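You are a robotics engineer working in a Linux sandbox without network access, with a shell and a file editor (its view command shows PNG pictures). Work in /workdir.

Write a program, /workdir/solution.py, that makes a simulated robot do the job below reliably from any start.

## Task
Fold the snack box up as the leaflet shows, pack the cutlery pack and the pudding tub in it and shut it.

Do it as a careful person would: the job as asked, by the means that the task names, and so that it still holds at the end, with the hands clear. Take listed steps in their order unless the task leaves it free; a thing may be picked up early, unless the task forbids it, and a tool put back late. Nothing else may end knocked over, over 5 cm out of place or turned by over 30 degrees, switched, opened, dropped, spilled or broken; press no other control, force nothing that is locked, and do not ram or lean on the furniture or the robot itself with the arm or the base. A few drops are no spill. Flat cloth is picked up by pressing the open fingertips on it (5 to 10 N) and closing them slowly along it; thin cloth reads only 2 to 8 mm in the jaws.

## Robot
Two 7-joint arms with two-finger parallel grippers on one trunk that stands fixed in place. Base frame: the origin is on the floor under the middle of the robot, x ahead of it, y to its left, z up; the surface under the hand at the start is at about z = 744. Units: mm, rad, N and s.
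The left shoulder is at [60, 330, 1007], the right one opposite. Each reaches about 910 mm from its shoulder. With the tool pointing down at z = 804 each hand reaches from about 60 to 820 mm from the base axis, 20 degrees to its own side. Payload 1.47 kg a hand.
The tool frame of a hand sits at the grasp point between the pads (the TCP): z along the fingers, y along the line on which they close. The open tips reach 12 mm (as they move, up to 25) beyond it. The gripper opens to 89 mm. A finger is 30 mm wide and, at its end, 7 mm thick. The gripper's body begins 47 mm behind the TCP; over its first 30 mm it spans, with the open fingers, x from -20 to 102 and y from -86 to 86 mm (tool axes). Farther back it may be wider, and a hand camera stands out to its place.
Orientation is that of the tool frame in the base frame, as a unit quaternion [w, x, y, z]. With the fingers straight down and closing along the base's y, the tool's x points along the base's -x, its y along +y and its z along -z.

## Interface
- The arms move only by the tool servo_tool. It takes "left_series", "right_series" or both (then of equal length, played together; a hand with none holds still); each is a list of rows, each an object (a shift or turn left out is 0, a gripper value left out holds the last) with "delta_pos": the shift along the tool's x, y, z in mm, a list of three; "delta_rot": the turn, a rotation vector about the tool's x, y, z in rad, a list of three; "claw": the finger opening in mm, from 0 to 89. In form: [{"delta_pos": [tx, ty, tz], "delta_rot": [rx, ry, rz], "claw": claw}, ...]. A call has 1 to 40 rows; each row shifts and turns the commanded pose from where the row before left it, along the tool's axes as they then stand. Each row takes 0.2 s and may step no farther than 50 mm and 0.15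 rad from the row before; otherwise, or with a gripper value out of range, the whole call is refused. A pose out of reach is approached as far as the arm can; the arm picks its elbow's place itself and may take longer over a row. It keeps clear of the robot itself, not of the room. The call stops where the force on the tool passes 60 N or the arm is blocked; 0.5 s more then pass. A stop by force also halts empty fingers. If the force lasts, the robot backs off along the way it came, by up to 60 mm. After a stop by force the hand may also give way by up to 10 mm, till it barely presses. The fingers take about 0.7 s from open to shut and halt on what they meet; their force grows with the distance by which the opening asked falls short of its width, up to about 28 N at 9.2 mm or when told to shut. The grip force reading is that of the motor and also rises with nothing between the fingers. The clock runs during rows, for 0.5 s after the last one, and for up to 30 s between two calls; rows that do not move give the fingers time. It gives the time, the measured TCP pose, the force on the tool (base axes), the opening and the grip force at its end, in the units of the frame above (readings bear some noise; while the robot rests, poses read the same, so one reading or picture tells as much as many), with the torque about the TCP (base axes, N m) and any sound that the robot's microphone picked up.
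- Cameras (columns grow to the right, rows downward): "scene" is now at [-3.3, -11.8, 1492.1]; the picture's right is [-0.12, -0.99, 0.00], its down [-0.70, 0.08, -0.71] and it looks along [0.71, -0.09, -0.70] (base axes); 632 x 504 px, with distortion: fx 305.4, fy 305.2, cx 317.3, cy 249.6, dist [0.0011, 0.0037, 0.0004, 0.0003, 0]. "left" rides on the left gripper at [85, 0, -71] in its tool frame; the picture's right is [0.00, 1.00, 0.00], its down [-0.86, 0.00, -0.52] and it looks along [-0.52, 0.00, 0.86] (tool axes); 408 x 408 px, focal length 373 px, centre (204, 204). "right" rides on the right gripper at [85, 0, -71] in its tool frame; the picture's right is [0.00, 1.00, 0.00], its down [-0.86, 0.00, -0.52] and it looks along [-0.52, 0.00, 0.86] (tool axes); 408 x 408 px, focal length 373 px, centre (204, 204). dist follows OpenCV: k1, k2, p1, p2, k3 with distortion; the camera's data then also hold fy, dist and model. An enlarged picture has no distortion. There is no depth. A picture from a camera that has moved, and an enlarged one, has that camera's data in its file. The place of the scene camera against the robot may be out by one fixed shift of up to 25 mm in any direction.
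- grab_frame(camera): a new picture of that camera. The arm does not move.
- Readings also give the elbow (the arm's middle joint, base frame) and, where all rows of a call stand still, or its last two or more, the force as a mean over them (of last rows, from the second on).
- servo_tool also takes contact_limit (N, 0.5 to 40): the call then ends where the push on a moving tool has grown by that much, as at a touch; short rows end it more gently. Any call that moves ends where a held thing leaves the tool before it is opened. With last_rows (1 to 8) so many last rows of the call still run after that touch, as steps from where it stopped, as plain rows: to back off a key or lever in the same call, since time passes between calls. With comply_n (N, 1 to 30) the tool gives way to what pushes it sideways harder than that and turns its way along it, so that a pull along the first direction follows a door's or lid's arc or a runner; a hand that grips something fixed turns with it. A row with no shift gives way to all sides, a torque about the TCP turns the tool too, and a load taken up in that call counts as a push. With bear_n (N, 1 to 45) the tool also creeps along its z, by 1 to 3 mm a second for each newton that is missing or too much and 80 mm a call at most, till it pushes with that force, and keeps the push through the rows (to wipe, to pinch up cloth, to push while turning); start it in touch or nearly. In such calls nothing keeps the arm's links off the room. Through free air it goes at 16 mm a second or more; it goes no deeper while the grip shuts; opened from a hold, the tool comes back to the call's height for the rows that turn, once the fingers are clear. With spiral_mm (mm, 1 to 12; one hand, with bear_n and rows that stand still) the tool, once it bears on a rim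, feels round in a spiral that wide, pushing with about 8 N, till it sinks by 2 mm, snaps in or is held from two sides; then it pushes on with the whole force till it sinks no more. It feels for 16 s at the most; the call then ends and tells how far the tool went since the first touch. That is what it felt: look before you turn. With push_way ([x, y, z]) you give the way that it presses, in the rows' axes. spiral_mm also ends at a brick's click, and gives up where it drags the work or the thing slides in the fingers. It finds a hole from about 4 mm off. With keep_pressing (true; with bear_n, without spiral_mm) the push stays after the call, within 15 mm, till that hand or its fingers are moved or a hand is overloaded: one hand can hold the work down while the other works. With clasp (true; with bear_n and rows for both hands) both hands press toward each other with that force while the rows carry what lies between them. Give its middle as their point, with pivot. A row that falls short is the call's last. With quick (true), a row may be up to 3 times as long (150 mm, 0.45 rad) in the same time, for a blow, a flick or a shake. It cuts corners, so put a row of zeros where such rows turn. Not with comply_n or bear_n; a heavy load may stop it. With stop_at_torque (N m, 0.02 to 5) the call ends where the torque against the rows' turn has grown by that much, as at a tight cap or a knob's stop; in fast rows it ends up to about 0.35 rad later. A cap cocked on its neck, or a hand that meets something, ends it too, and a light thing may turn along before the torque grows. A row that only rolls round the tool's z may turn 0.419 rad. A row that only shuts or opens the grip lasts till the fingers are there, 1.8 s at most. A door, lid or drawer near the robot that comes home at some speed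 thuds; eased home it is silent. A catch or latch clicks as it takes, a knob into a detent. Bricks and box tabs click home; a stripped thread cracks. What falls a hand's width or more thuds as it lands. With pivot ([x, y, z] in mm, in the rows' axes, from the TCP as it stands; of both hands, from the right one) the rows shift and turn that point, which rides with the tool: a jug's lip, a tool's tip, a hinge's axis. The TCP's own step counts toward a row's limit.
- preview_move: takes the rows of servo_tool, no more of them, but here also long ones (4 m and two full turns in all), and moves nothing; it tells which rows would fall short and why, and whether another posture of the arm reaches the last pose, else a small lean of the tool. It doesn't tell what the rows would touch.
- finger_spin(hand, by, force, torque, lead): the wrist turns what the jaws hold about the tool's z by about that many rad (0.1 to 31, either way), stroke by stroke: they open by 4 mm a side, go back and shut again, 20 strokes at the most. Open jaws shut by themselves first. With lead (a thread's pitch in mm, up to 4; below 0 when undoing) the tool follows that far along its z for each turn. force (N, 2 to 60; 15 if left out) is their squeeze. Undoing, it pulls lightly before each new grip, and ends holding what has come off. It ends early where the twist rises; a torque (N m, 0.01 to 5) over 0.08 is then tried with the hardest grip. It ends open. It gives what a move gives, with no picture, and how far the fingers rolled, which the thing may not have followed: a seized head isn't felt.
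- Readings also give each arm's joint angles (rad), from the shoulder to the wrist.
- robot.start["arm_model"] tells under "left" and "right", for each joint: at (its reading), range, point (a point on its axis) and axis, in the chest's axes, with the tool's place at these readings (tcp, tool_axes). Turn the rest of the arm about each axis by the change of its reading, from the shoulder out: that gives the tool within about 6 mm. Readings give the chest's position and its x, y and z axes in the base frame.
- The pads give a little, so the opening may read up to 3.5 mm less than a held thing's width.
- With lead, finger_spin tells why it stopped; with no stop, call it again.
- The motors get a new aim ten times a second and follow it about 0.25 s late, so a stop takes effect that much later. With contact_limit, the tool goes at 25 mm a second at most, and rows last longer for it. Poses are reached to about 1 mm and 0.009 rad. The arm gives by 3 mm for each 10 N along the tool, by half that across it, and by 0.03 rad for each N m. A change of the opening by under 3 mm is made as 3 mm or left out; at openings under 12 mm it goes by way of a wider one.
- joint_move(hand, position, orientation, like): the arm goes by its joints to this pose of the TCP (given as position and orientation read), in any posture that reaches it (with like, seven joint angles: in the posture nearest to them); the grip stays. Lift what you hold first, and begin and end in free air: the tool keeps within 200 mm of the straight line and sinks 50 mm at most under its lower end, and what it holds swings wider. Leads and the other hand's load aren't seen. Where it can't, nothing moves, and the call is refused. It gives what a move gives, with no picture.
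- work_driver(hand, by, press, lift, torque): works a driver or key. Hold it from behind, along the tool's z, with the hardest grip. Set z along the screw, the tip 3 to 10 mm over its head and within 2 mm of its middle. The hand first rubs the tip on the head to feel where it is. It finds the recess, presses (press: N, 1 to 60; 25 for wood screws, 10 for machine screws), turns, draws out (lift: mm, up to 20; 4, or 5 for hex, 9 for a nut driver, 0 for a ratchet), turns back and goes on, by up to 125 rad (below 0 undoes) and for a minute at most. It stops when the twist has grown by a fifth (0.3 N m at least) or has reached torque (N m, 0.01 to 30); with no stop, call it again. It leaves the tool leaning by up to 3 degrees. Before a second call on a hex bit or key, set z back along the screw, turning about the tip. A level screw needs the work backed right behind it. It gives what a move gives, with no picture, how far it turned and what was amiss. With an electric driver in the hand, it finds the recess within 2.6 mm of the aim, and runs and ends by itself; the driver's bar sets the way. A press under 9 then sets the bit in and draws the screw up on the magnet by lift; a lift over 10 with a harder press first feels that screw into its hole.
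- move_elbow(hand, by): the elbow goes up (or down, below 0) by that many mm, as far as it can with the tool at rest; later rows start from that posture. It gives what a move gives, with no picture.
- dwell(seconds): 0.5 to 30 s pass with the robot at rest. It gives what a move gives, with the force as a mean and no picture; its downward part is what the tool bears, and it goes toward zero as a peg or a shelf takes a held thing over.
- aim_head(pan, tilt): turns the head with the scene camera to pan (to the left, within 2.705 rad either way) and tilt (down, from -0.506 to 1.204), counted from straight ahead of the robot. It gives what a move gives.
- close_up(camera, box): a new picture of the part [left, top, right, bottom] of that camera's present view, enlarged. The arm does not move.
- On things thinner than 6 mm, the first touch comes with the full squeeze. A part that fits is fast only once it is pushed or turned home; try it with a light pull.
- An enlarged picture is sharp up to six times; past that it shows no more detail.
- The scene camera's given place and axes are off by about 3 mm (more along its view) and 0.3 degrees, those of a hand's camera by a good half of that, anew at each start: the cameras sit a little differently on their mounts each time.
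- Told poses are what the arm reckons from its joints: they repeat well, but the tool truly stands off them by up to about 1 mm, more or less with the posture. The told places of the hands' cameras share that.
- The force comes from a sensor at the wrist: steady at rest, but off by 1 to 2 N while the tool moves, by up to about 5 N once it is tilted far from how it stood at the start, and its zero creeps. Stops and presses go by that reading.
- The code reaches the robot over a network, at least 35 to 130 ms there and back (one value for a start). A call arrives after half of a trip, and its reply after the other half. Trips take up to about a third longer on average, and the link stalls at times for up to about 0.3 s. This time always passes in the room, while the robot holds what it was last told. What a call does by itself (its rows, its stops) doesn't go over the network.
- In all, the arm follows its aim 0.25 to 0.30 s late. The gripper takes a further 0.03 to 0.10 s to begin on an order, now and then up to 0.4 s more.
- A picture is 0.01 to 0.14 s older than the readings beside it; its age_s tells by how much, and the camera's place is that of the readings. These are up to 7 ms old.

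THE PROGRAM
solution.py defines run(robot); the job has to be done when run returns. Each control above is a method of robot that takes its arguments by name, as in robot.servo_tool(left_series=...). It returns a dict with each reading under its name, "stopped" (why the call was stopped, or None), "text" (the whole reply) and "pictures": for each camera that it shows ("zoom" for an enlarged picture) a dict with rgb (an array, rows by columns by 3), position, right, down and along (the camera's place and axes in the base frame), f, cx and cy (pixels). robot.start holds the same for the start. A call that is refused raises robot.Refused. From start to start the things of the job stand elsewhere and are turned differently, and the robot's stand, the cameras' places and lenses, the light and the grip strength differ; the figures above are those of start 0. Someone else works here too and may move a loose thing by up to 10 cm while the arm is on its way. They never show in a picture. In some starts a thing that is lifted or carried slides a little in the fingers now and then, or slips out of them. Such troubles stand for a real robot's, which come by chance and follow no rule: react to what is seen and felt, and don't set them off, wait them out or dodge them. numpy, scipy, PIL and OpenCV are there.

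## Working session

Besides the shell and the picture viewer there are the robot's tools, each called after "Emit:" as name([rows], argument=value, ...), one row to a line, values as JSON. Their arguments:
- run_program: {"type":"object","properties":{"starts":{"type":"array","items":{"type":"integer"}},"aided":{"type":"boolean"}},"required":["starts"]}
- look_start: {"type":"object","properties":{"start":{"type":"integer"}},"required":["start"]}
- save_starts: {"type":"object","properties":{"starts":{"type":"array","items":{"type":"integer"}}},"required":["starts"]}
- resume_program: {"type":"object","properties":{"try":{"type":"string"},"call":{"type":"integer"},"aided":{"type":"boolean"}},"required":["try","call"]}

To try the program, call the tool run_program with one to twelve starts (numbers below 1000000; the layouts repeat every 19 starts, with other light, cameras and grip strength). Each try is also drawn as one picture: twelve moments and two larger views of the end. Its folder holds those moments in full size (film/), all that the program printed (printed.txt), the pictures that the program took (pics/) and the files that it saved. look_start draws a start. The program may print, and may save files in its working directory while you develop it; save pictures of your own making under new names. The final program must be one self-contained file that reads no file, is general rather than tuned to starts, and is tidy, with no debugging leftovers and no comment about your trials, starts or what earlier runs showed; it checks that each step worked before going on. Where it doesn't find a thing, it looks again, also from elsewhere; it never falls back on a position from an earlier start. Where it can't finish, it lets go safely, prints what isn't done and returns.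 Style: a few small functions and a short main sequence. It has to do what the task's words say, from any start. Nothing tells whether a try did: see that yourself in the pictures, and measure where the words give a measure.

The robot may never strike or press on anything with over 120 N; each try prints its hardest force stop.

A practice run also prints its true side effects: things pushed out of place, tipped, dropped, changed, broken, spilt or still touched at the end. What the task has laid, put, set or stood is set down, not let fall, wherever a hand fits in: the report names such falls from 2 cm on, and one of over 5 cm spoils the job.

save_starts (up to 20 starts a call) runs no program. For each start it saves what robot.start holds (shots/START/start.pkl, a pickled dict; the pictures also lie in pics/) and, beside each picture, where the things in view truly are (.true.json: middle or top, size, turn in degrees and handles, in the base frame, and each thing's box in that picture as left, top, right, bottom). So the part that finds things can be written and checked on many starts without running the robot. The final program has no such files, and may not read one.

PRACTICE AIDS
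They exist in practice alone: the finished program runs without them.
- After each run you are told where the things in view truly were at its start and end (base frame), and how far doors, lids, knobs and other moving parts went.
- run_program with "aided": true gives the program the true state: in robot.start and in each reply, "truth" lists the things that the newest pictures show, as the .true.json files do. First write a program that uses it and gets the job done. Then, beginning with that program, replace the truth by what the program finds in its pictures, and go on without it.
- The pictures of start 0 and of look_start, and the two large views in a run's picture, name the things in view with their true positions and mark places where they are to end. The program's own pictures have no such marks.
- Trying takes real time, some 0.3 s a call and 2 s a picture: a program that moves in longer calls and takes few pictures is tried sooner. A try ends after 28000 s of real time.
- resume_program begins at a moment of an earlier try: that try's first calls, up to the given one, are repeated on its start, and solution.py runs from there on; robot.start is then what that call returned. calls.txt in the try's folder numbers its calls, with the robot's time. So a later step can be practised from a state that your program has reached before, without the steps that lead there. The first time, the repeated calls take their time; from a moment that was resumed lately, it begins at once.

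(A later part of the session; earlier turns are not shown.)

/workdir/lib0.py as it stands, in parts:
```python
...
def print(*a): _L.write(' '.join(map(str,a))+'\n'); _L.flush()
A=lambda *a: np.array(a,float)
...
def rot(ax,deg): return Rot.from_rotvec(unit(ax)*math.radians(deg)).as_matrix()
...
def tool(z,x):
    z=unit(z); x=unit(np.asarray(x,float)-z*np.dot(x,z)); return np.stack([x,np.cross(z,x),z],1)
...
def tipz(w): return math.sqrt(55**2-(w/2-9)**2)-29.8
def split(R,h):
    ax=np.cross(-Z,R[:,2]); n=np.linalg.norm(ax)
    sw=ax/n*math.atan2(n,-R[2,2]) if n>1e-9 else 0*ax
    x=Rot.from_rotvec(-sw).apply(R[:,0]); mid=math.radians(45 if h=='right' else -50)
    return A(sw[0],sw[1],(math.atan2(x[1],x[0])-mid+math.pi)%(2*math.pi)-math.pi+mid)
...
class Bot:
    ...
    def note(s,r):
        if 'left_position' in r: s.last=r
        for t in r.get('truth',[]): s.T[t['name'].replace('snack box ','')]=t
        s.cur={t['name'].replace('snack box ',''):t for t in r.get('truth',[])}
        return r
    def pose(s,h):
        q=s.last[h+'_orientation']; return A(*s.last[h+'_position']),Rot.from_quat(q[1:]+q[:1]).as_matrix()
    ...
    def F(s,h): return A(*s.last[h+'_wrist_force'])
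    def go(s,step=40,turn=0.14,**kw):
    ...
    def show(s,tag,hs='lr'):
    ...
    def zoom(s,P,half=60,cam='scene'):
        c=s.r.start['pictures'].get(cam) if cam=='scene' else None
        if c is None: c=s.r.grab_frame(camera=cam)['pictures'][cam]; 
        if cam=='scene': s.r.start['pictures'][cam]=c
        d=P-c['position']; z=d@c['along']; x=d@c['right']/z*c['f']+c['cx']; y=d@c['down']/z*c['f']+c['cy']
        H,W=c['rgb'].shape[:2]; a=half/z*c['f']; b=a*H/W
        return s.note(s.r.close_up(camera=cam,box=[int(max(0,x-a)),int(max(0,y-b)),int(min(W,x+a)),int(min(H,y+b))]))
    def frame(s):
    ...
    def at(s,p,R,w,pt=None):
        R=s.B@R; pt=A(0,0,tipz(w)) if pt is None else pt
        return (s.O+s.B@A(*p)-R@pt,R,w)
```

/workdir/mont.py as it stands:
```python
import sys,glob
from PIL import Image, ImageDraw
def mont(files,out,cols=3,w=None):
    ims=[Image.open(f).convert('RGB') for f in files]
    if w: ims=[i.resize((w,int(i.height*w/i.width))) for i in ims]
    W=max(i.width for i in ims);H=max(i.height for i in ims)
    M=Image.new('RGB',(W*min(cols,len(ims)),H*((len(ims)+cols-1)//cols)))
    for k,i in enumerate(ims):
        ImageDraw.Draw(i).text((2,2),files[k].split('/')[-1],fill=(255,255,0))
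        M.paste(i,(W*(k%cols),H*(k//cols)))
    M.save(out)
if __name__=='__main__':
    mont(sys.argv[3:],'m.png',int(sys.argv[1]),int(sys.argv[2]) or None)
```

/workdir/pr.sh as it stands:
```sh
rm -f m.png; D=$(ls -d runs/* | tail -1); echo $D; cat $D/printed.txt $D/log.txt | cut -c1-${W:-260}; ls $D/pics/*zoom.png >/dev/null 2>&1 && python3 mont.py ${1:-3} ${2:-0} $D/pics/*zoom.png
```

```bash
cd /workdir && cat lib0.py - > solution.py <<'E'
def run(robot):
    b=Bot(robot); b.z0=738.4
    print(b.frame())
    H=rot(X,-10)@rot(Y,-25)@tool(-Z,-X); hp=A(15,0,24.3)
    R=lambda a:rot(X,a)@tool(-Z,-Y)
    pt=A(-15,0,tipz(0))
    b.go(right=b.at((-25,-126,100),R(0),0,pt),left=b.at((-200,30,150),H,0,hp))
    b.note(robot.grab_frame(camera='scene'))
    b.go(left=b.at((-25,55,10),H,0,hp),right=b.at((-25,-124,10),R(-1),0,pt))
    b.go(left=b.at((-27,48,-17),H,0,hp),right=b.at((-25,-124,0),R(-1),0,pt),step=3); b.show('lpress')
    z=0.3
    b.go(right=b.at((-25,-118,z),R(-1),0,pt),step=4); b.show('push')
    def arc(a,r,t,u=-25): return b.at((u,-58.5-r*math.cos(math.radians(a)),z+r*math.sin(math.radians(a))),R(t),0,pt)
    b.go(right=[arc(5,55,1),arc(12,53,12),arc(19,52,24),arc(32,52,25)],step=10); b.show('lift')
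    b.go(right=[arc(22,72,0)],step=10); b.show('off')
    b.frame()
    b.go(right=[arc(2,68,0),arc(2,58,0)],step=10); b.show('again')
    b.go(right=[arc(12,55,10),arc(25,54,20),arc(45,52,25),arc(60,48,30)],step=10); b.show('again')
    if b.cur['front wall']['now']<30: return b.zoom(b.O,300)
    b.frame()
    c=60
    for a in(45,25,60,-15,25,90,70,30,120,90,40,150,120,90,50,178,150,120,60,178,-15,60):
        if a<0: b.note(robot.dwell(seconds=-a)); b.show('dwell','r'); continue
        b.go(right=[arc(x,45,min(30,180-x)) for x in np.linspace(c,a,2+abs(c-a)//15)[1:]],step=30)
        b.note(robot.dwell(seconds=.5)); b.show('a%d'%a,'r'); c=a
    b.note(robot.dwell(seconds=20)); b.show('dwell')
    b.zoom(b.O,300)
E
```

```text
(no output)
```

Emit:
run_program(starts=[10], aided=true)

```text
start 10: the program ran to its end; ended at 129 s after 53 calls; force stops 0; side effects: snack box is still touched; picture: runs/021_start10/film.png
truly, at the start (base frame, mm): snack box middle [490.0, -201.0, 739.0], turned -92.0 degrees; cutlery pack middle [656.0, 57.0, 755.0], turned 11.0 degrees; snack box inside top [494.0, -201.0, 740.0], turned -92.0 degrees; pudding tub middle [751.0, 156.0, 764.0], turned -77.0 degrees; snack box right outer wall middle [484.0, -333.0, 739.0], turned to -0.0 degrees (shut 90.0, open 0.0); snack box right back ear middle [572.0, -329.0, 739.0], turned to 0.0 degrees (shut 90.0, open 0.0); snack box right wall top middle [483.0, -366.0, 739.0], turned to -0.0 degrees (shut 90.0, open 0.0); snack box back wall middle [579.0, -205.0, 739.0], turned to -0.0 degrees (shut 90.0, open 0.0); snack box right inner wall middle [481.0, -399.0, 739.0], turned to 0.0 degrees (shut 90.0, open 0.0); snack box right front ear middle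 [397.0, -321.0, 739.0], turned to -0.0 degrees (shut 90.0, open 0.0); snack box right lid wing middle [664.0, -324.0, 739.0], turned to 0.0 degrees (shut 90.0, open 0.0); snack box front wall middle [401.0, -197.0, 739.0], turned to 0.0 degrees (shut 90.0, open 0.0); snack box lid middle [668.0, -209.0, 739.0], turned to 0.0 degrees (shut 90.0, open 0.0); snack box left inner wall middle [498.0, -3.0, 739.0], turned to 0.0 degrees (shut 90.0, open 0.0); snack box left back ear middle [583.0, -80.0, 739.0], turned to 0.0 degrees (shut 90.0, open 0.0); snack box left outer wall middle [496.0, -69.0, 739.0], turned to -0.0 degrees (shut 90.0, open 0.0)
truly, at the end (base frame, mm): snack box middle [497.0, -201.0, 739.0], turned -93.0 degrees; cutlery pack middle [656.0, 57.0, 755.0], turned 11.0 degrees; pudding tub middle [751.0, 156.0, 764.0], turned -77.0 degrees; snack box back wall middle [586.0, -206.0, 739.0], turned to 0.0 degrees (shut 90.0, open 0.0); snack box front wall middle [443.0, -199.0, 769.0], turned to 99.9 degrees (shut 90.0, open 0.0); snack box left front ear middle [430.0, -82.0, 771.0], turned to -47.1 degrees (shut 90.0, open 0.0); snack box left back ear middle [591.0, -82.0, 739.0], turned to 0.2 degrees (shut 90.0, open 0.0); snack box left outer wall middle [503.0, -70.0, 739.0], turned to 0.0 degrees (shut 90.0, open 0.0); snack box lid middle [674.0, -211.0, 739.0], turned to -0.0 degrees (shut 90.0, open 0.0); snack box left wall top middle [505.0, -36.0, 739.0], turned to -0.0 degrees (shut 90.0, open 0.0); snack box left lid wing middle [682.0, -95.0, 739.0], turned to 0.0 degrees (shut 90.0, open 0.0); snack box left inner wall middle [507.0, -4.0, 739.0], turned to -0.0 degrees (shut 90.0, open 0.0); snack box right lid wing middle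 [670.0, -326.0, 739.0], turned to 0.0 degrees (shut 90.0, open 0.0); snack box tuck flap middle [759.0, -215.0, 739.0], turned to 0.0 degrees (shut 90.0, open 0.0); white kitchen board middle [681.0, 104.0, 742.0], turned -77.0 degrees; leaflet middle [892.0, -301.0, 871.0], turned -101.0 degrees
truly, parts that move: snack box right outer wall turns from 90 (shut) to 0 (open) degrees: -0 at the start, -0 to 0.1 on the way, 0 at the end; snack box right back ear turns from 90 (shut) to 0 (open) degrees: 0 at the start, 0 to 0 on the way, 0 at the end; snack box right wall top turns from 90 (shut) to 0 (open) degrees: -0 at the start, -0 to -0 on the way, -0 at the end; snack box back wall turns from 90 (shut) to 0 (open) degrees: -0 at the start, -0 to 1.2 on the way, 0 at the end; snack box right inner wall turns from 90 (shut) to 0 (open) degrees: 0 at the start, 0 to 0 on the way, 0 at the end; snack box right front ear turns from 90 (shut) to 0 (open) degrees: -0 at the start, -82 to -0 on the way, -47.1 at the end; snack box right lid wing turns from 90 (shut) to 0 (open) degrees: 0 at the start, 0 to 0 on the way, 0 at the end; snack box front wall turns from 90 (shut) to 0 (open) degrees: 0 at the start, 0 to 166.3 on the way, 99.9 at the end
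```

```bash
cd /workdir && bash pr.sh 1
```

```text
runs/021_start10
(array([ 489.7, -200.8,  738.4]), -92.42)
lpress |l e1.9,4.8,18.0 F-6.1,-3.3,19.9 w0.0 |r e-0.0,-0.7,-0.1 F1.5,-3.2,6.0 w0.0 |  box 0,0,1 -92 0
push |l e2.0,4.9,18.0 F-5.8,-3.1,19.3 w0.0 |r e0.1,-1.9,-0.7 F1.5,-4.8,6.2 w0.0 |  box 0,0,1 -92 0
lift |l e2.0,8.4,18.1 F-2.8,2.2,17.5 w0.0 |r e-0.1,-4.6,-2.5 F0.6,-7.5,0.8 w0.0 | FW=26 box -0,6,1 -93 0
off |l e2.0,8.4,18.1 F-2.3,2.3,17.1 w0.0 |r e0.0,-0.8,-1.0 F0.3,0.2,0.0 w0.0 | FW=8 box -0,6,1 -93 0
again |l e1.9,8.3,18.1 F-2.3,2.6,17.0 w0.0 |r e0.4,-2.9,-2.4 F0.8,-5.1,1.1 w0.0 | FW=6 box -0,-0,1 -93 0
again |l e1.8,8.5,18.1 F-2.3,2.6,16.9 w0.0 |r e-0.2,-0.8,-1.8 F0.0,-2.7,0.0 w0.0 | FW=59 box -0,1,1 -93 0
a45 |r e0.4,-0.8,-0.8 F0.3,-1.9,0.0 w0.0 | FW=48 box -0,0,1 -93 0
a25 |r e0.5,-1.0,-1.1 F-0.3,-0.4,-0.3 w0.0 | FW=35 box -0,0,1 -93 0
a60 |r e0.2,-0.6,-1.0 F0.2,-1.9,-0.5 w0.0 | BW=1 FW=57 box -0,0,2 -93 1
dwell |r e0.3,-0.6,-1.1 F0.6,-2.2,-0.5 w0.0 | BW=1 FW=57 box -0,0,2 -93 1
a25 |r e-0.4,-0.8,-1.4 F0.1,-0.7,0.1 w0.0 | FW=35 box -0,0,1 -93 0
a90 |r e0.0,-0.5,-1.4 F0.2,-2.2,-0.5 w0.0 | FW=90 box -0,0,1 -93 0
a70 |r e-0.1,-0.6,-1.5 F-0.1,-1.4,-0.3 w0.0 | FW=70 box -0,0,1 -93 0
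a30 |r e-0.1,-0.2,-1.0 F0.2,0.1,-0.1 w0.0 | FW=46 box -0,-1,1 -93 0
a120 |r e-0.6,-0.8,-1.0 F0.1,-1.0,1.8 w0.0 | FW=121 box -0,-1,1 -93 0
a90 |r e-0.2,-0.6,-1.8 F0.3,-1.2,0.1 w0.0 | FW=91 box -0,-1,1 -93 0
a40 |r e0.3,-0.4,-1.6 F-0.2,-0.1,-0.3 w0.0 | FW=64 box 1,-1,1 -93 0
a150 |r e-0.3,-1.5,0.6 F-0.5,-5.7,9.2 w0.0 | FW=150 LFE=-28 RFE=-28 box 1,-1,1 -93 0
a120 |r e-0.2,-0.2,-1.4 F0.5,-1.2,0.2 w0.0 | FW=122 LFE=-10 RFE=-10 box 1,-1,1 -93 0
a90 |r e0.2,-0.2,-1.6 F0.6,-0.6,0.2 w0.0 | FW=91 LFE=-10 RFE=-10 box 1,-1,1 -93 0
a50 |r e-0.1,-0.0,-1.6 F0.1,-0.2,-0.3 w0.0 | FW=79 LFE=-10 RFE=-10 box 1,-1,1 -93 0
a178 |r e-0.5,-3.5,9.1 F8.5,-16.2,31.9 w0.0 | FW=166 LFE=-82 RFE=-82 box 1,-1,1 -93 0
a150 |r e-1.0,-0.3,0.1 F-0.5,-1.6,5.1 w0.0 | FW=153 LFE=-53 RFE=-53 box 1,-1,1 -93 0
a120 |r e-0.5,-0.3,-1.1 F0.1,-1.4,-0.2 w0.0 | FW=122 LFE=-42 RFE=-42 box 1,-1,1 -93 0
a60 |r e0.3,-0.2,-1.0 F0.1,-0.1,-0.4 w0.0 | FW=92 LFE=-42 RFE=-42 box 1,-1,1 -93 0
a178 |r e-0.9,-3.2,9.1 F8.3,-17.1,32.6 w0.0 | FW=166 LFE=-82 RFE=-82 box 1,-1,1 -93 0
dwell |r e-1.1,-2.9,9.1 F8.6,-16.1,33.0 w0.0 | FW=166 LFE=-82 RFE=-82 box -0,0,1 -93 0
a60 |r e0.6,-0.3,-1.7 F-0.1,-0.0,0.1 w0.0 | FW=100 LFE=-47 RFE=-47 box -0,0,1 -93 0
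dwell |l e2.2,8.1,18.1 F-2.4,2.3,17.4 w0.0 |r e0.6,-0.3,-1.7 F-0.1,-0.1,0.0 w0.0 | FW=100 LFE=-47 RFE=-47 box -0,0,1 -93 0
```

```bash
cd /workdir && cat top.py; python3 - <<'E'
import json,glob,numpy as np
for s in range(19):
    T={}
    for f in glob.glob(f'shots/{s}/pics/*.true.json'):
        d=json.load(open(f)); d=d if isinstance(d,list) else d.get('things',d)
        for t in d: T[t['name']]=t
    if s==0: print(T['snack box'],T['pudding tub'],T['snack box front wall'],list(T))
    g=lambda n:('%4d,%4d,%4d'%(*T[n]['centre'][:2],T[n].get('yaw',0)) if n in T else ' '*14)
    c=np.array(T['snack box']['centre'][:2]) if 'snack box' in T else np.zeros(2)
    print('%2d'%s,'box',g('snack box'),'dL %d dR %d'%(np.hypot(*(c-[60,330])),np.hypot(*(c-[60,-330]))),'brd',g('white kitchen board'),'tub',g('pudding tub'),'cut',g('cutlery pack'),'lf',g('leaflet'),[ (n,g(n)) for n in T if not any(k in n for k in('snack','board','tub','cutl','leaf'))])
E
```

```text
import json,numpy as np,cv2,pickle
ims=[]
for s in range(19):
    st=pickle.load(open(f'shots/{s}/start.pkl','rb'));c=st['pictures']['scene']
    T={t['name']:t for cam in('scene','left','right') for t in json.load(open(f'shots/{s}/pics/000_{cam}.true.json'))['things']}
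    z0=T['snack box']['foot_top_z'][0]
    Yy,Xx=np.meshgrid(np.arange(700,-1100,-4.),np.arange(1300,-100,-4.))
    P=np.stack([Xx,Yy,z0+0*Xx],-1)-c['position']
    z=P@c['along'];x=P@c['right']/z*c['f']+c['cx'];y=P@c['down']/z*c['f']+c['cy']
    o=cv2.remap(c['rgb'][...,::-1].copy(),x.astype('f4'),y.astype('f4'),cv2.INTER_LINEAR)
    for sy in(330,-330): cv2.circle(o,((700-sy)//4,(1300-60)//4),720//4,(0,255,255),1); cv2.circle(o,((700-sy)//4,(1300-60)//4),3,(0,255,255),1)
    cv2.putText(o,str(s),(5,20),0,.7,(255,255,255),2); ims.append(o); print(s,round(c['f']),c['dist'])
ims.append(0*o)
cv2.imwrite('m.png',np.vstack([np.hstack(ims[i:i+4]) for i in range(0,20,4)]))
{'name': 'snack box', 'centre': [567.0, -161.0, 745.0], 'size': [201.0, 117.0, 2.0], 'yaw': -94.0, 'tilt': 0, 'foot_top_z': [744.0, 747.0], 'box': [0, 176, 21, 268]} {'name': 'pudding tub', 'centre': [685.0, 54.0, 772.0], 'size': [56.0, 56.0, 36.0], 'yaw': 111.0, 'tilt': 0, 'foot_top_z': [754.0, 790.0], 'box': [101, 292, 153, 348]} {'name': 'snack box front wall', 'centre': [478.0, -154.0, 746.0], 'moves': 'turns', 'axis': [0.08, 1.0, 0.0], 'pivot': [508.0, -157.0, 746.0], 'now': -0.0, 'shut_open': [90.0, 0.0]} ['snack box', 'cutlery pack', 'snack box inside', 'pudding tub', 'snack box left inner wall', 'snack box left front ear', 'snack box left wall top', 'snack box front wall', 'snack box left outer wall', 'snack box right front ear', 'snack box right outer wall', 'snack box right wall top', 'snack box left back ear', 'snack box right inner wall', 'white kitchen board', 'snack box back wall']
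 0 box  567,-161, -94 dL 705 dR 534 brd  747, 115, 111 tub  685,  54, 111 cut  766, 165,-161 lf                []
 1 box  440,-171, -68 dL 628 dR 411 brd                tub  679, 113, 151 cut  669, 250,-121 lf                []
 2 box  510,-139, -66 dL 649 dR 488 brd  668, 207,-117 tub  755, 202,-117 cut  619, 188, -29 lf                []
 3 box  547,-224,-104 dL 737 dR 498 brd  634, 123,-122 tub  720, 110,-122 cut  583, 107, -34 lf                []
 4 box  521,-176, -95 dL 684 dR 486 brd  605, 135,-113 tub  692, 136,-113 cut  557, 112, -25 lf                []
 5 box  550,-377,-106 dL 860 dR 492 brd                tub  788, -32,-169 cut  693,  66, -81 lf                []
 6 box  428, -80, -77 dL 550 dR 444 brd  432, 230,   1 tub  396, 310,   1 cut  473, 196,  89 lf                []
 7 box  558,-281, -85 dL 788 dR 500 brd  735, -42,  62 tub  649, -35,  62 cut  785, -23, 151 lf                []
 8 box  562, -78,-115 dL 646 dR 561 brd  710, 330,-150 tub  780, 278,-150 cut  658, 341, -62 lf                []
 9 box  439,-170, -31 dL 627 dR 411 brd  489, 255,  66 tub  401, 256,  66 cut  537, 278, 154 lf                []
10 box  490,-201, -92 dL 683 dR 448 brd                tub  751, 156, -77 cut  656,  57,  11 lf                []
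11 box  315,-558, -83 dL 923 dR 342 brd  565,-128, -10 tub  544, -43, -10 cut  599,-169,  78 lf                []
12 box  617,-158,-179 dL 740 dR 582 brd                tub  736,  60, 142 cut  749, 197,-130 lf                []
13 box  571,-302,-168 dL 812 dR 511 brd  507, 134, 164 tub  518,  48, 164 cut  478, 179,-108 lf                []
14 box  593,-206, -66 dL 755 dR 547 brd  671, 299,  27 tub  603, 354,  27 cut  722, 286, 115 lf                []
15 box  568, -64, -82 dL 642 dR 573 brd  679, 405,-115 tub  767, 402,-115 cut  631, 383, -27 lf                []
16 box  620,-347, -43 dL 878 dR 560 brd                tub  771, -26, 176 cut  705,  94, -96 lf                []
17 box  595,-288,-127 dL 817 dR 536 brd                tub  747, 178, -29 cut  758,  41,  59 lf                []
18 box  558,-193,-101 dL 722 dR 516 brd                tub  826, 109, -95 cut  705,  44,  -7 lf                []
```

View /workdir/m0.png

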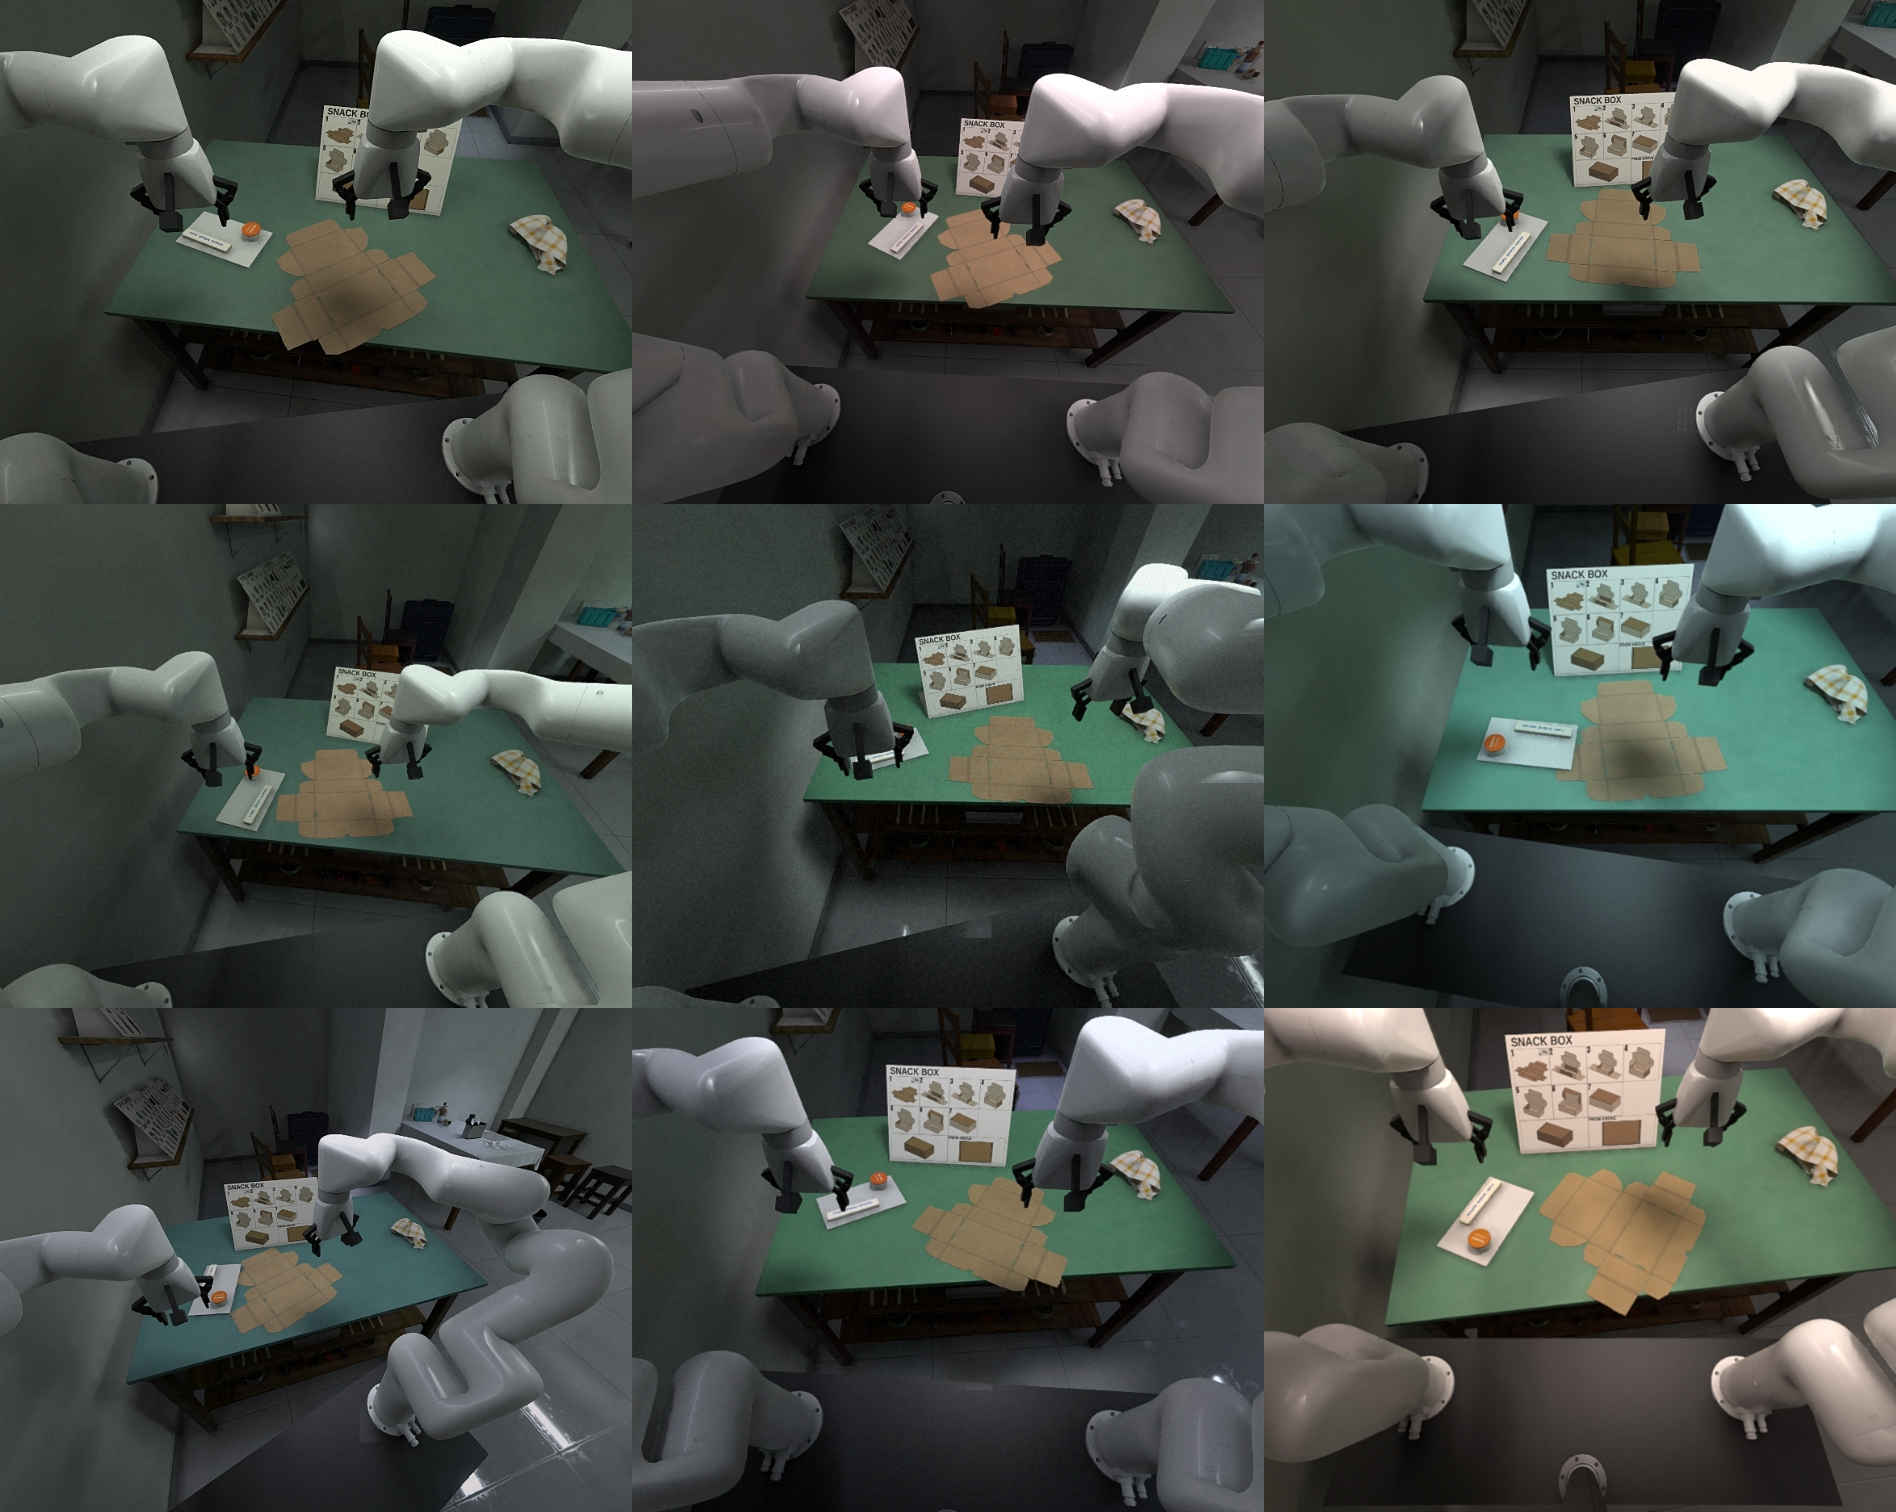

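View /workdir/m1.png

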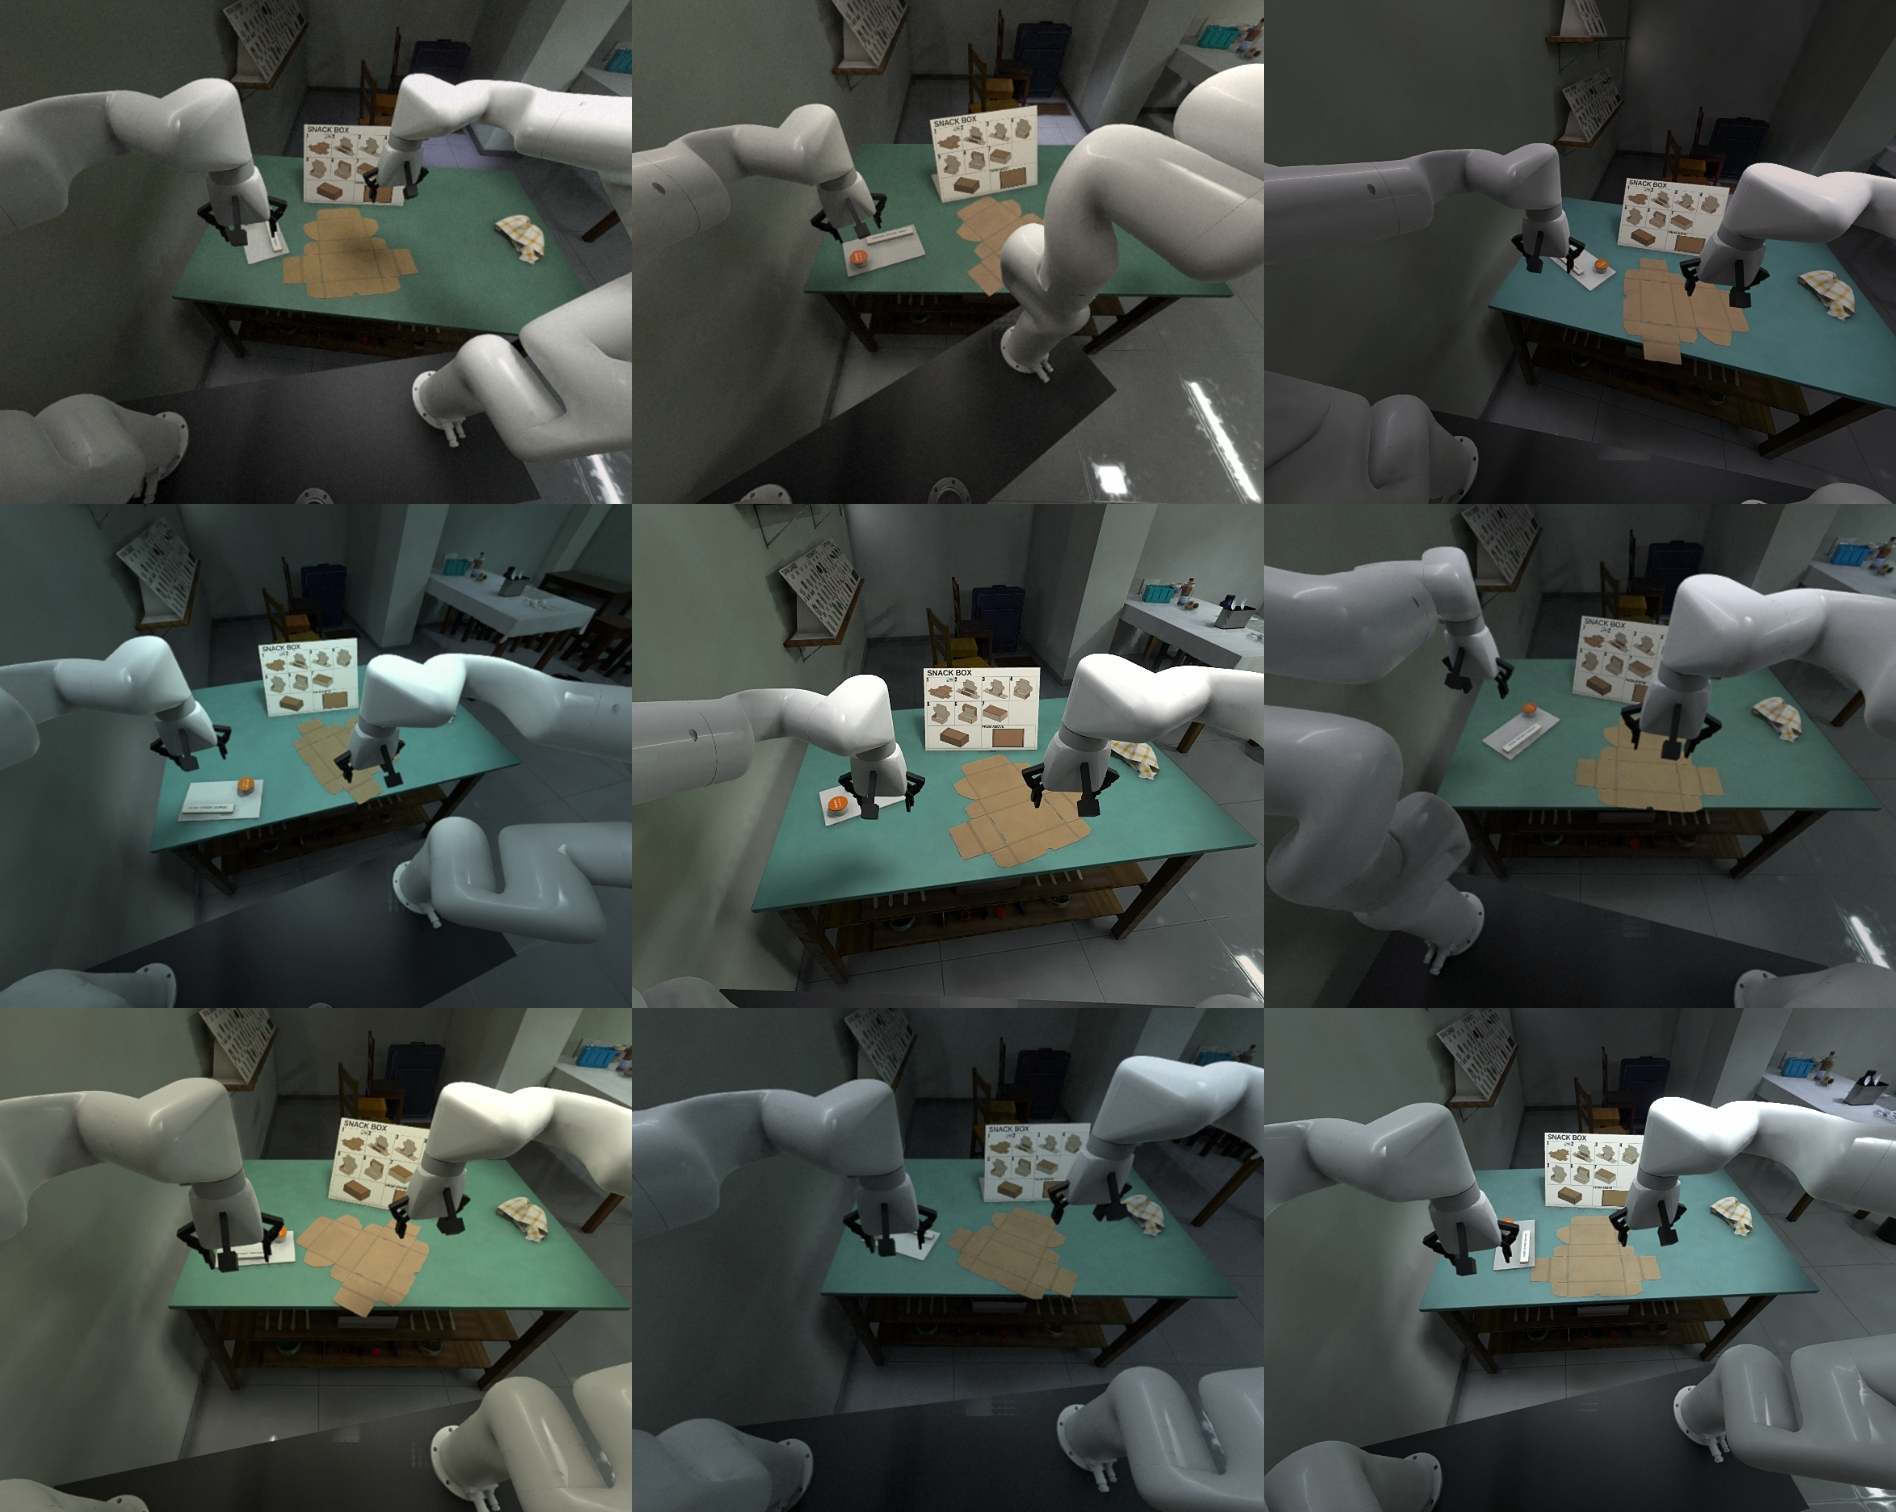

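```bash
cd /workdir && cat > lib1.py <<'E'
HAND={1:'right',-1:'left'}
sin=lambda a:math.sin(math.radians(a)); cos=lambda a:math.cos(math.radians(a))
def P(point,out=0,fwd=0,cam=180,w=0,spot=(0,0)):
    R=rot(X,fwd)@rot(Y,out)@tool(-Z,(cos(cam),sin(cam),0))
    return A(*point)-R@A(*spot,tipz(w)),R,w
def about(pose,pivot,axis,deg):
    Q=rot(axis,deg); pivot=A(*pivot); return pivot+Q@(pose[0]-pivot),Q@pose[1],pose[2]
def shift(pose,u=0,v=0,z=0,w=None): return pose[0]+A(u,v,z),pose[1],pose[2] if w is None else w
def W(b,s,pose):
    M=np.diag([s,1,1.]); return b.O+b.B@M@pose[0],b.B@M@pose[1]@np.diag([1,s,1.]),pose[2]
def mv(b,s,*poses,tag=None,**kw):
    r=b.go(**{HAND[s]:[W(b,s,p) for p in poses]},**kw)
    if 'lick' in r['text']: print('CLICK',[l for l in r['text'].split('\n') if 'lick' in l])
    if tag: b.show(tag)
    return r
def grip(b,s,w):
    h=HAND[s]; return b.note(b.r.servo_tool(**{h+'_series':[{'claw':w}]}))
def press(b,s,pose,depth=10):
    mv(b,s,shift(pose,z=80),shift(pose,z=8)); mv(b,s,shift(pose,z=-depth),step=4,tag='press')
def unpress(b,s,pose):
    mv(b,s,shift(pose,z=8),step=8); mv(b,s,shift(pose,z=80))
def snap(b,half=260): b.zoom(b.O+A(0,0,40),half)
def joints(b): print('   J',b.last['left_joint angles'],b.last['right_joint angles'])
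PARK=P((220,-40,170),out=25)
SIDEHOLD=P((195,0,1.5),out=30,w=50,spot=(-15,0))
def front_wall(b):
    hold=P((45,50,1.5),out=25,fwd=-10,spot=(-15,0))
    def arc(a,r,t): return P((-40,-58.5-r*cos(a),.3+r*sin(a)),fwd=t,cam=90,spot=(15,0))
    def arc(a,r,t): return P((-40,-58.5-r*cos(a),.3+r*sin(a)),fwd=t,cam=270,spot=(-15,0))
    mv(b,1,shift(arc(0,66,-1),z=100),shift(arc(0,66,-1),z=10))
    press(b,-1,hold,24)
    mv(b,1,shift(arc(0,66,-1),z=-.3),arc(0,59.5,-1),step=3.5,tag='push')
    mv(b,1,arc(5,55,1),arc(12,53,12),arc(19,52,24),arc(32,52,25),step=10,tag='lift')
    mv(b,1,arc(22,72,0),step=10,tag='off'); b.frame()
    mv(b,1,arc(2,68,0),arc(2,58,0),arc(12,55,10),arc(25,54,20),arc(45,52,25),arc(60,48,30),step=10,tag='again')
    assert b.cur['front wall']['now']>30
    mv(b,1,*[arc(a,45,30) for a in(80,100,120,135,146)],step=20,tag='over')
    b.note(b.r.dwell(seconds=6))
    mv(b,1,*[arc(a,45,30) for a in(120,90,65)],arc(65,100,20),tag='fw')
    mv(b,1,P((100,-70,140),out=20)); unpress(b,-1,hold)
def back_wall1(b):
    pinch=P((35,-58.5,20),out=20); pinch=about(pinch,(0,-58.5,0),X,6)
    hold=P((80,92,1.5),out=35,fwd=-10,spot=(-15,0))
    mv(b,-1,shift(hold,z=80))
    mv(b,1,shift(pinch,z=70,w=40),shift(pinch,w=40),step=25); grip(b,1,0); b.show('pinched')
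    press(b,-1,hold)
    path=[about(about(pinch,(0,-58.5,.75),X,a*.45),(0,58.5,.75),X,-a) for a in range(0,81,10)]
    mv(b,1,*path[1:],step=20,tag='base up'); joints(b); snap(b)
    mv(b,1,*path[7:3:-1],step=20,tag='back')
    mv(b,-1,shift(hold,z=10),step=8); mv(b,-1,shift(hold,u=60,v=10,z=130),shift(PARK,v=100,z=30))
    mv(b,1,*path[3::-1],step=20,tag='down'); grip(b,1,40); mv(b,1,shift(pinch,z=70,w=40),tag='bw1')
def back_wall2(b):
    press(b,-1,SIDEHOLD)
    def arc(a,u=118): return P((u,58.5+110*cos(a),110*sin(a)),out=45,cam=90)
    mv(b,1,PARK,shift(arc(6,190),z=100),arc(6,190)); joints(b)
    mv(b,1,arc(6),step=20,tag='under'); snap(b)
    mv(b,1,*[arc(a) for a in(20,35,50,65,80)],step=20,tag='80')
    mv(b,1,*[arc(a) for a in(95,110,125,135,143)],step=20,tag='over'); snap(b); joints(b)
    b.note(b.r.dwell(seconds=6))
    mv(b,1,*[arc(a) for a in(125,105,85,65)],arc(65,200),step=25,tag='bw2')
def ear_point(g,a,r=42,h=33,wall=82):
    return A(98.5,g*(58.5+h*cos(wall)),h*sin(wall))+r*cos(a)*X+r*sin(a)*A(0,-g*sin(wall),cos(wall))
def ears(b,s):
    path=[P(ear_point(1,a),o,f,c,spot=(15,0)) for a,o,f,c in((-20,45,0,225),(5,45,3,225),(30,45,10,225),(70,38,22,215),(110,30,25,195),(132,27,26,185),(149,25,27,180))]
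    mv(b,s,shift(path[0],u=70,z=60),shift(path[0],u=30,z=10)); joints(b)
    mv(b,s,*path[:4],step=15,tag='be70'); mv(b,s,*path[4:],step=15,tag='be'); snap(b,200)
    mv(b,s,*path[5:2:-1],shift(path[3],u=25,z=50),step=20,tag='be rest')
    path=[P(ear_point(-1,a),20,spot=(15,0)) for a in(-25,10,40,70,100,125,149)]
    mv(b,s,shift(path[0],z=55),path[0]); mv(b,s,*path[1:],step=15,tag='fe'); snap(b,200)
    mv(b,s,*path[5:2:-1],shift(path[3],u=15,z=55),step=20,tag='fe rest')
def roll(b,s,hold,pivot):
    mv(b,-s,about(hold,(pivot,0,0),Y,11),step=10,turn=.05,tag='tilt')
    def arc(a,o): return P((100.85+105*cos(a),-12,105*sin(a)),o,15,90)
    def fin(u,z,w): return P((u,-12,z),0,15,90,w,(0,-w/2))
    mv(b,s,shift(arc(7,45),u=50,z=90),shift(arc(7,45),u=45)); mv(b,s,arc(7,45),step=20,tag='under'); snap(b); joints(b)
    mv(b,-s,hold,step=10,turn=.05,tag='lower')
    mv(b,s,arc(20,40),arc(35,30),arc(50,18),arc(65,5),arc(72,0),step=20,tag='72')
    mv(b,s,fin(133,100,45),fin(110,104,45),step=12,tag='up'); snap(b,200)
    mv(b,s,fin(85,103,45),fin(68,90,45),fin(60,72,45),step=12,tag='half'); snap(b,200)
    mv(b,s,fin(60,55,45),fin(63,35,41),fin(68,22,36),step=8,tag='down'); snap(b,200); joints(b)
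    for w in(28,20,13): mv(b,s,fin(103-w,20,w),step=2,tag='w%d'%w)
    mv(b,s,P((98.4,-12,19),0,15,90),step=1,tag='shut'); r=grip(b,s,0); print(r['text'][-300:]); b.show('shut')
def tray(b):
    press(b,1,SIDEHOLD); unpress(b,-1,SIDEHOLD); b.frame(); ears(b,-1); unpress(b,1,SIDEHOLD); b.frame()
def sides(b):
    hold=about(P((38,-58.5,20),out=35),(0,-58.5,0),X,3)
    mv(b,-1,shift(hold,z=70,w=40),shift(hold,w=40),step=25); grip(b,-1,0); b.show('pinched'); b.frame()
    roll(b,1,hold,100.85)
    grip(b,-1,40); mv(b,-1,shift(hold,z=70,w=40),PARK,tag='right done'); b.frame()
    roll(b,-1,P((98.4,-12,19),0,15,90),101.6)
    for s in(1,-1): grip(b,s,30); mv(b,s,P((98.4,-30,90),0,15,90,30),P((200,-80,150),20,15,90,30),tag='done')
    snap(b,200)
E
cat lib0.py lib1.py - > solution.py <<'E'
def run(robot):
    b=Bot(robot); b.z0=738.4
    print(b.frame())
    b.go(left=W(b,-1,PARK),right=W(b,1,P((0,-130,200),cam=270)))
    b.note(robot.grab_frame(camera='scene'))
    front_wall(b); b.frame()
    back_wall1(b); b.frame()
    back_wall2(b); b.frame()
    ears(b,1); b.frame(); tray(b); sides(b)
E
```

```text
(no output)
```

Emit:
run_program(starts=[10], aided=true)

```text
start 10: the program crashed; ended at 19 s after 9 calls; force stops 0; side effects: snack box is still touched; picture: runs/022_start10/film.png
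truly, at the start (base frame, mm): snack box middle [490.0, -201.0, 739.0], turned -92.0 degrees; cutlery pack middle [656.0, 57.0, 755.0], turned 11.0 degrees; snack box inside top [494.0, -201.0, 740.0], turned -92.0 degrees; pudding tub middle [751.0, 156.0, 764.0], turned -77.0 degrees; snack box right outer wall middle [484.0, -333.0, 739.0], turned to -0.0 degrees (shut 90.0, open 0.0); snack box right back ear middle [572.0, -329.0, 739.0], turned to 0.0 degrees (shut 90.0, open 0.0); snack box right wall top middle [483.0, -366.0, 739.0], turned to -0.0 degrees (shut 90.0, open 0.0); snack box back wall middle [579.0, -205.0, 739.0], turned to -0.0 degrees (shut 90.0, open 0.0); snack box right inner wall middle [481.0, -399.0, 739.0], turned to 0.0 degrees (shut 90.0, open 0.0); snack box right front ear middle [397.0, -321.0, 739.0], turned to -0.0 degrees (shut 90.0, open 0.0); snack box right lid wing middle [664.0, -324.0, 739.0], turned to 0.0 degrees (shut 90.0, open 0.0); snack box front wall middle [401.0, -197.0, 739.0], turned to 0.0 degrees (shut 90.0, open 0.0); snack box lid middle [668.0, -209.0, 739.0], turned to 0.0 degrees (shut 90.0, open 0.0); snack box left inner wall middle [498.0, -3.0, 739.0], turned to 0.0 degrees (shut 90.0, open 0.0); snack box left back ear middle [583.0, -80.0, 739.0], turned to 0.0 degrees (shut 90.0, open 0.0); snack box left outer wall middle [496.0, -69.0, 739.0], turned to -0.0 degrees (shut 90.0, open 0.0)
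truly, at the end (base frame, mm): snack box middle [492.0, -203.0, 739.0], turned -93.0 degrees; cutlery pack middle [656.0, 57.0, 755.0], turned 11.0 degrees; snack box inside top [496.0, -203.0, 740.0], turned -93.0 degrees; pudding tub middle [751.0, 156.0, 764.0], turned -77.0 degrees; snack box back wall middle [582.0, -207.0, 739.0], turned to 0.0 degrees (shut 90.0, open 0.0); snack box front wall middle [403.0, -199.0, 739.0], turned to 0.0 degrees (shut 90.0, open 0.0); snack box left back ear middle [585.0, -82.0, 739.0], turned to 0.0 degrees (shut 90.0, open 0.0); snack box left front ear middle [410.0, -75.0, 739.0], turned to 0.0 degrees (shut 90.0, open 0.0); snack box left outer wall middle [498.0, -71.0, 739.0], turned to 0.0 degrees (shut 90.0, open 0.0); snack box lid middle [670.0, -210.0, 739.0], turned to -0.0 degrees (shut 90.0, open 0.0); snack box left wall top middle [499.0, -37.0, 739.0], turned to -0.0 degrees (shut 90.0, open 0.0); snack box left lid wing middle [676.0, -95.0, 739.0], turned to 0.0 degrees (shut 90.0, open 0.0); snack box left inner wall middle [501.0, -5.0, 739.0], turned to -0.0 degrees (shut 90.0, open 0.0); snack box right back ear middle [574.0, -331.0, 739.0], turned to 0.0 degrees (shut 90.0, open 0.0); snack box right outer wall middle [486.0, -334.0, 739.0], turned to 0.0 degrees (shut 90.0, open 0.0); snack box right lid wing middle [666.0, -326.0, 739.0], turned to 0.0 degrees (shut 90.0, open 0.0)
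truly, parts that move: snack box right outer wall turns from 90 (shut) to 0 (open) degrees: -0 at the start, -0 to -0 on the way, 0 at the end; snack box right back ear turns from 90 (shut) to 0 (open) degrees: 0 at the start, 0 to 0 on the way, 0 at the end; snack box right wall top turns from 90 (shut) to 0 (open) degrees: -0 at the start, -0 to -0 on the way, -0 at the end; snack box back wall turns from 90 (shut) to 0 (open) degrees: -0 at the start, -0 to -0 on the way, 0 at the end; snack box right inner wall turns from 90 (shut) to 0 (open) degrees: 0 at the start, 0 to 0 on the way, 0 at the end; snack box right front ear turns from 90 (shut) to 0 (open) degrees: -0 at the start, -0 to -0 on the way, 0 at the end; snack box right lid wing turns from 90 (shut) to 0 (open) degrees: 0 at the start, 0 to 0 on the way, 0 at the end; snack box front wall turns from 90 (shut) to 0 (open) degrees: 0 at the start, 0 to 0 on the way, 0 at the end
Traceback (most recent call last):
  File "solution.py", line 192, in run
    front_wall(b); b.frame()
    ~~~~~~~~~~^^^
  File "solution.py", line 130, in front_wall
    assert b.cur['front wall']['now']>30
           ^^^^^^^^^^^^^^^^^^^^^^^^^^^^^
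AssertionError
```

```bash
cd /workdir && bash pr.sh 4 400
```

```text
runs/022_start10
Traceback (most recent call last):
  File "solution.py", line 192, in run
    front_wall(b); b.frame()
    ~~~~~~~~~~^^^
  File "solution.py", line 130, in front_wall
    assert b.cur['front wall']['now']>30
           ^^^^^^^^^^^^^^^^^^^^^^^^^^^^^
AssertionError
(array([ 489.7, -200.8,  738.4]), -92.42)
press |l e2.0,2.7,22.9 F-12.4,-12.4,30.7 w0.0 |r e0.1,-0.3,0.8 F-0.3,-0.0,-0.5 w0.0 |  box 1,2,1 -92 0
push |l e2.1,2.8,22.9 F-11.7,-11.7,29.9 w0.0 |r e-0.6,-0.3,0.9 F-0.2,-0.3,-0.2 w0.0 |  box 1,2,1 -92 0
lift |l e2.2,2.9,22.9 F-10.9,-11.3,29.4 w0.0 |r e-0.3,-0.5,0.3 F-0.0,0.1,-0.2 w0.0 |  box 1,2,1 -92 0
off |l e2.3,3.0,22.9 F-11.3,-11.4,29.8 w0.0 |r e0.5,0.9,0.4 F-0.3,-0.1,-0.1 w0.0 |  box 1,2,1 -92 0
again |l e2.5,3.2,22.9 F-10.3,-10.5,29.2 w0.0 |r e0.5,0.2,-0.2 F0.2,-0.2,0.0 w0.0 |  box 1,0,1 -93 0
```

```bash
cd /workdir && python3 - <<'E'
s=open('lib1.py').read()
a=s.index('def front_wall'); c=s.index("    assert b.cur['front wall']")
s=s[:a]+'''def front_wall(b):
    hold=P((45,50,1.5),out=25,fwd=-10,spot=(-15,0)); z=0
    def arc(a,r,t): return P((-40,-58.5-r*cos(a),z+r*sin(a)),fwd=t,cam=270,spot=(-15,0))
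    mv(b,1,shift(arc(0,66,-1),z=100),shift(arc(0,66,-1),z=10))
    press(b,-1,hold,24); z=2
    while b.F('right')[2]<8:
        z-=1; mv(b,1,arc(0,66,-1),step=3)
    b.show('table z=%.1f'%z,'r')
    for r in np.arange(62,45,-2.5):
        mv(b,1,arc(0,r,-1),step=2.5); b.show('r=%.1f'%r,'r'); F=b.B.T@b.F('right')
        if -F[1]>.6*F[2]+4: break
    z=0
    mv(b,1,arc(5,r+1,1),arc(12,r,12),arc(19,r,24),arc(32,r,25),step=10,tag='lift')
    mv(b,1,arc(22,72,0),step=10,tag='off'); b.frame()
    mv(b,1,arc(2,68,0),arc(2,58,0),arc(12,55,10),arc(25,54,20),arc(45,52,25),arc(60,48,30),step=10,tag='again')
'''+s[c:]
open('lib1.py','w').write(s)
E
cat > main.py <<'E'
def run(robot):
    b=Bot(robot); b.z0=738.4
    try:
        print(b.frame())
        b.go(left=W(b,-1,PARK),right=W(b,1,P((0,-130,200),cam=270)))
        b.note(robot.grab_frame(camera='scene'))
        front_wall(b); b.frame()
        back_wall1(b); b.frame()
        back_wall2(b); b.frame()
        ears(b,1); b.frame(); tray(b); sides(b)
    except Exception as e:
        import traceback; print(traceback.format_exc()[-400:])
E
cat lib0.py lib1.py main.py > solution.py
```

```text
(no output)
```

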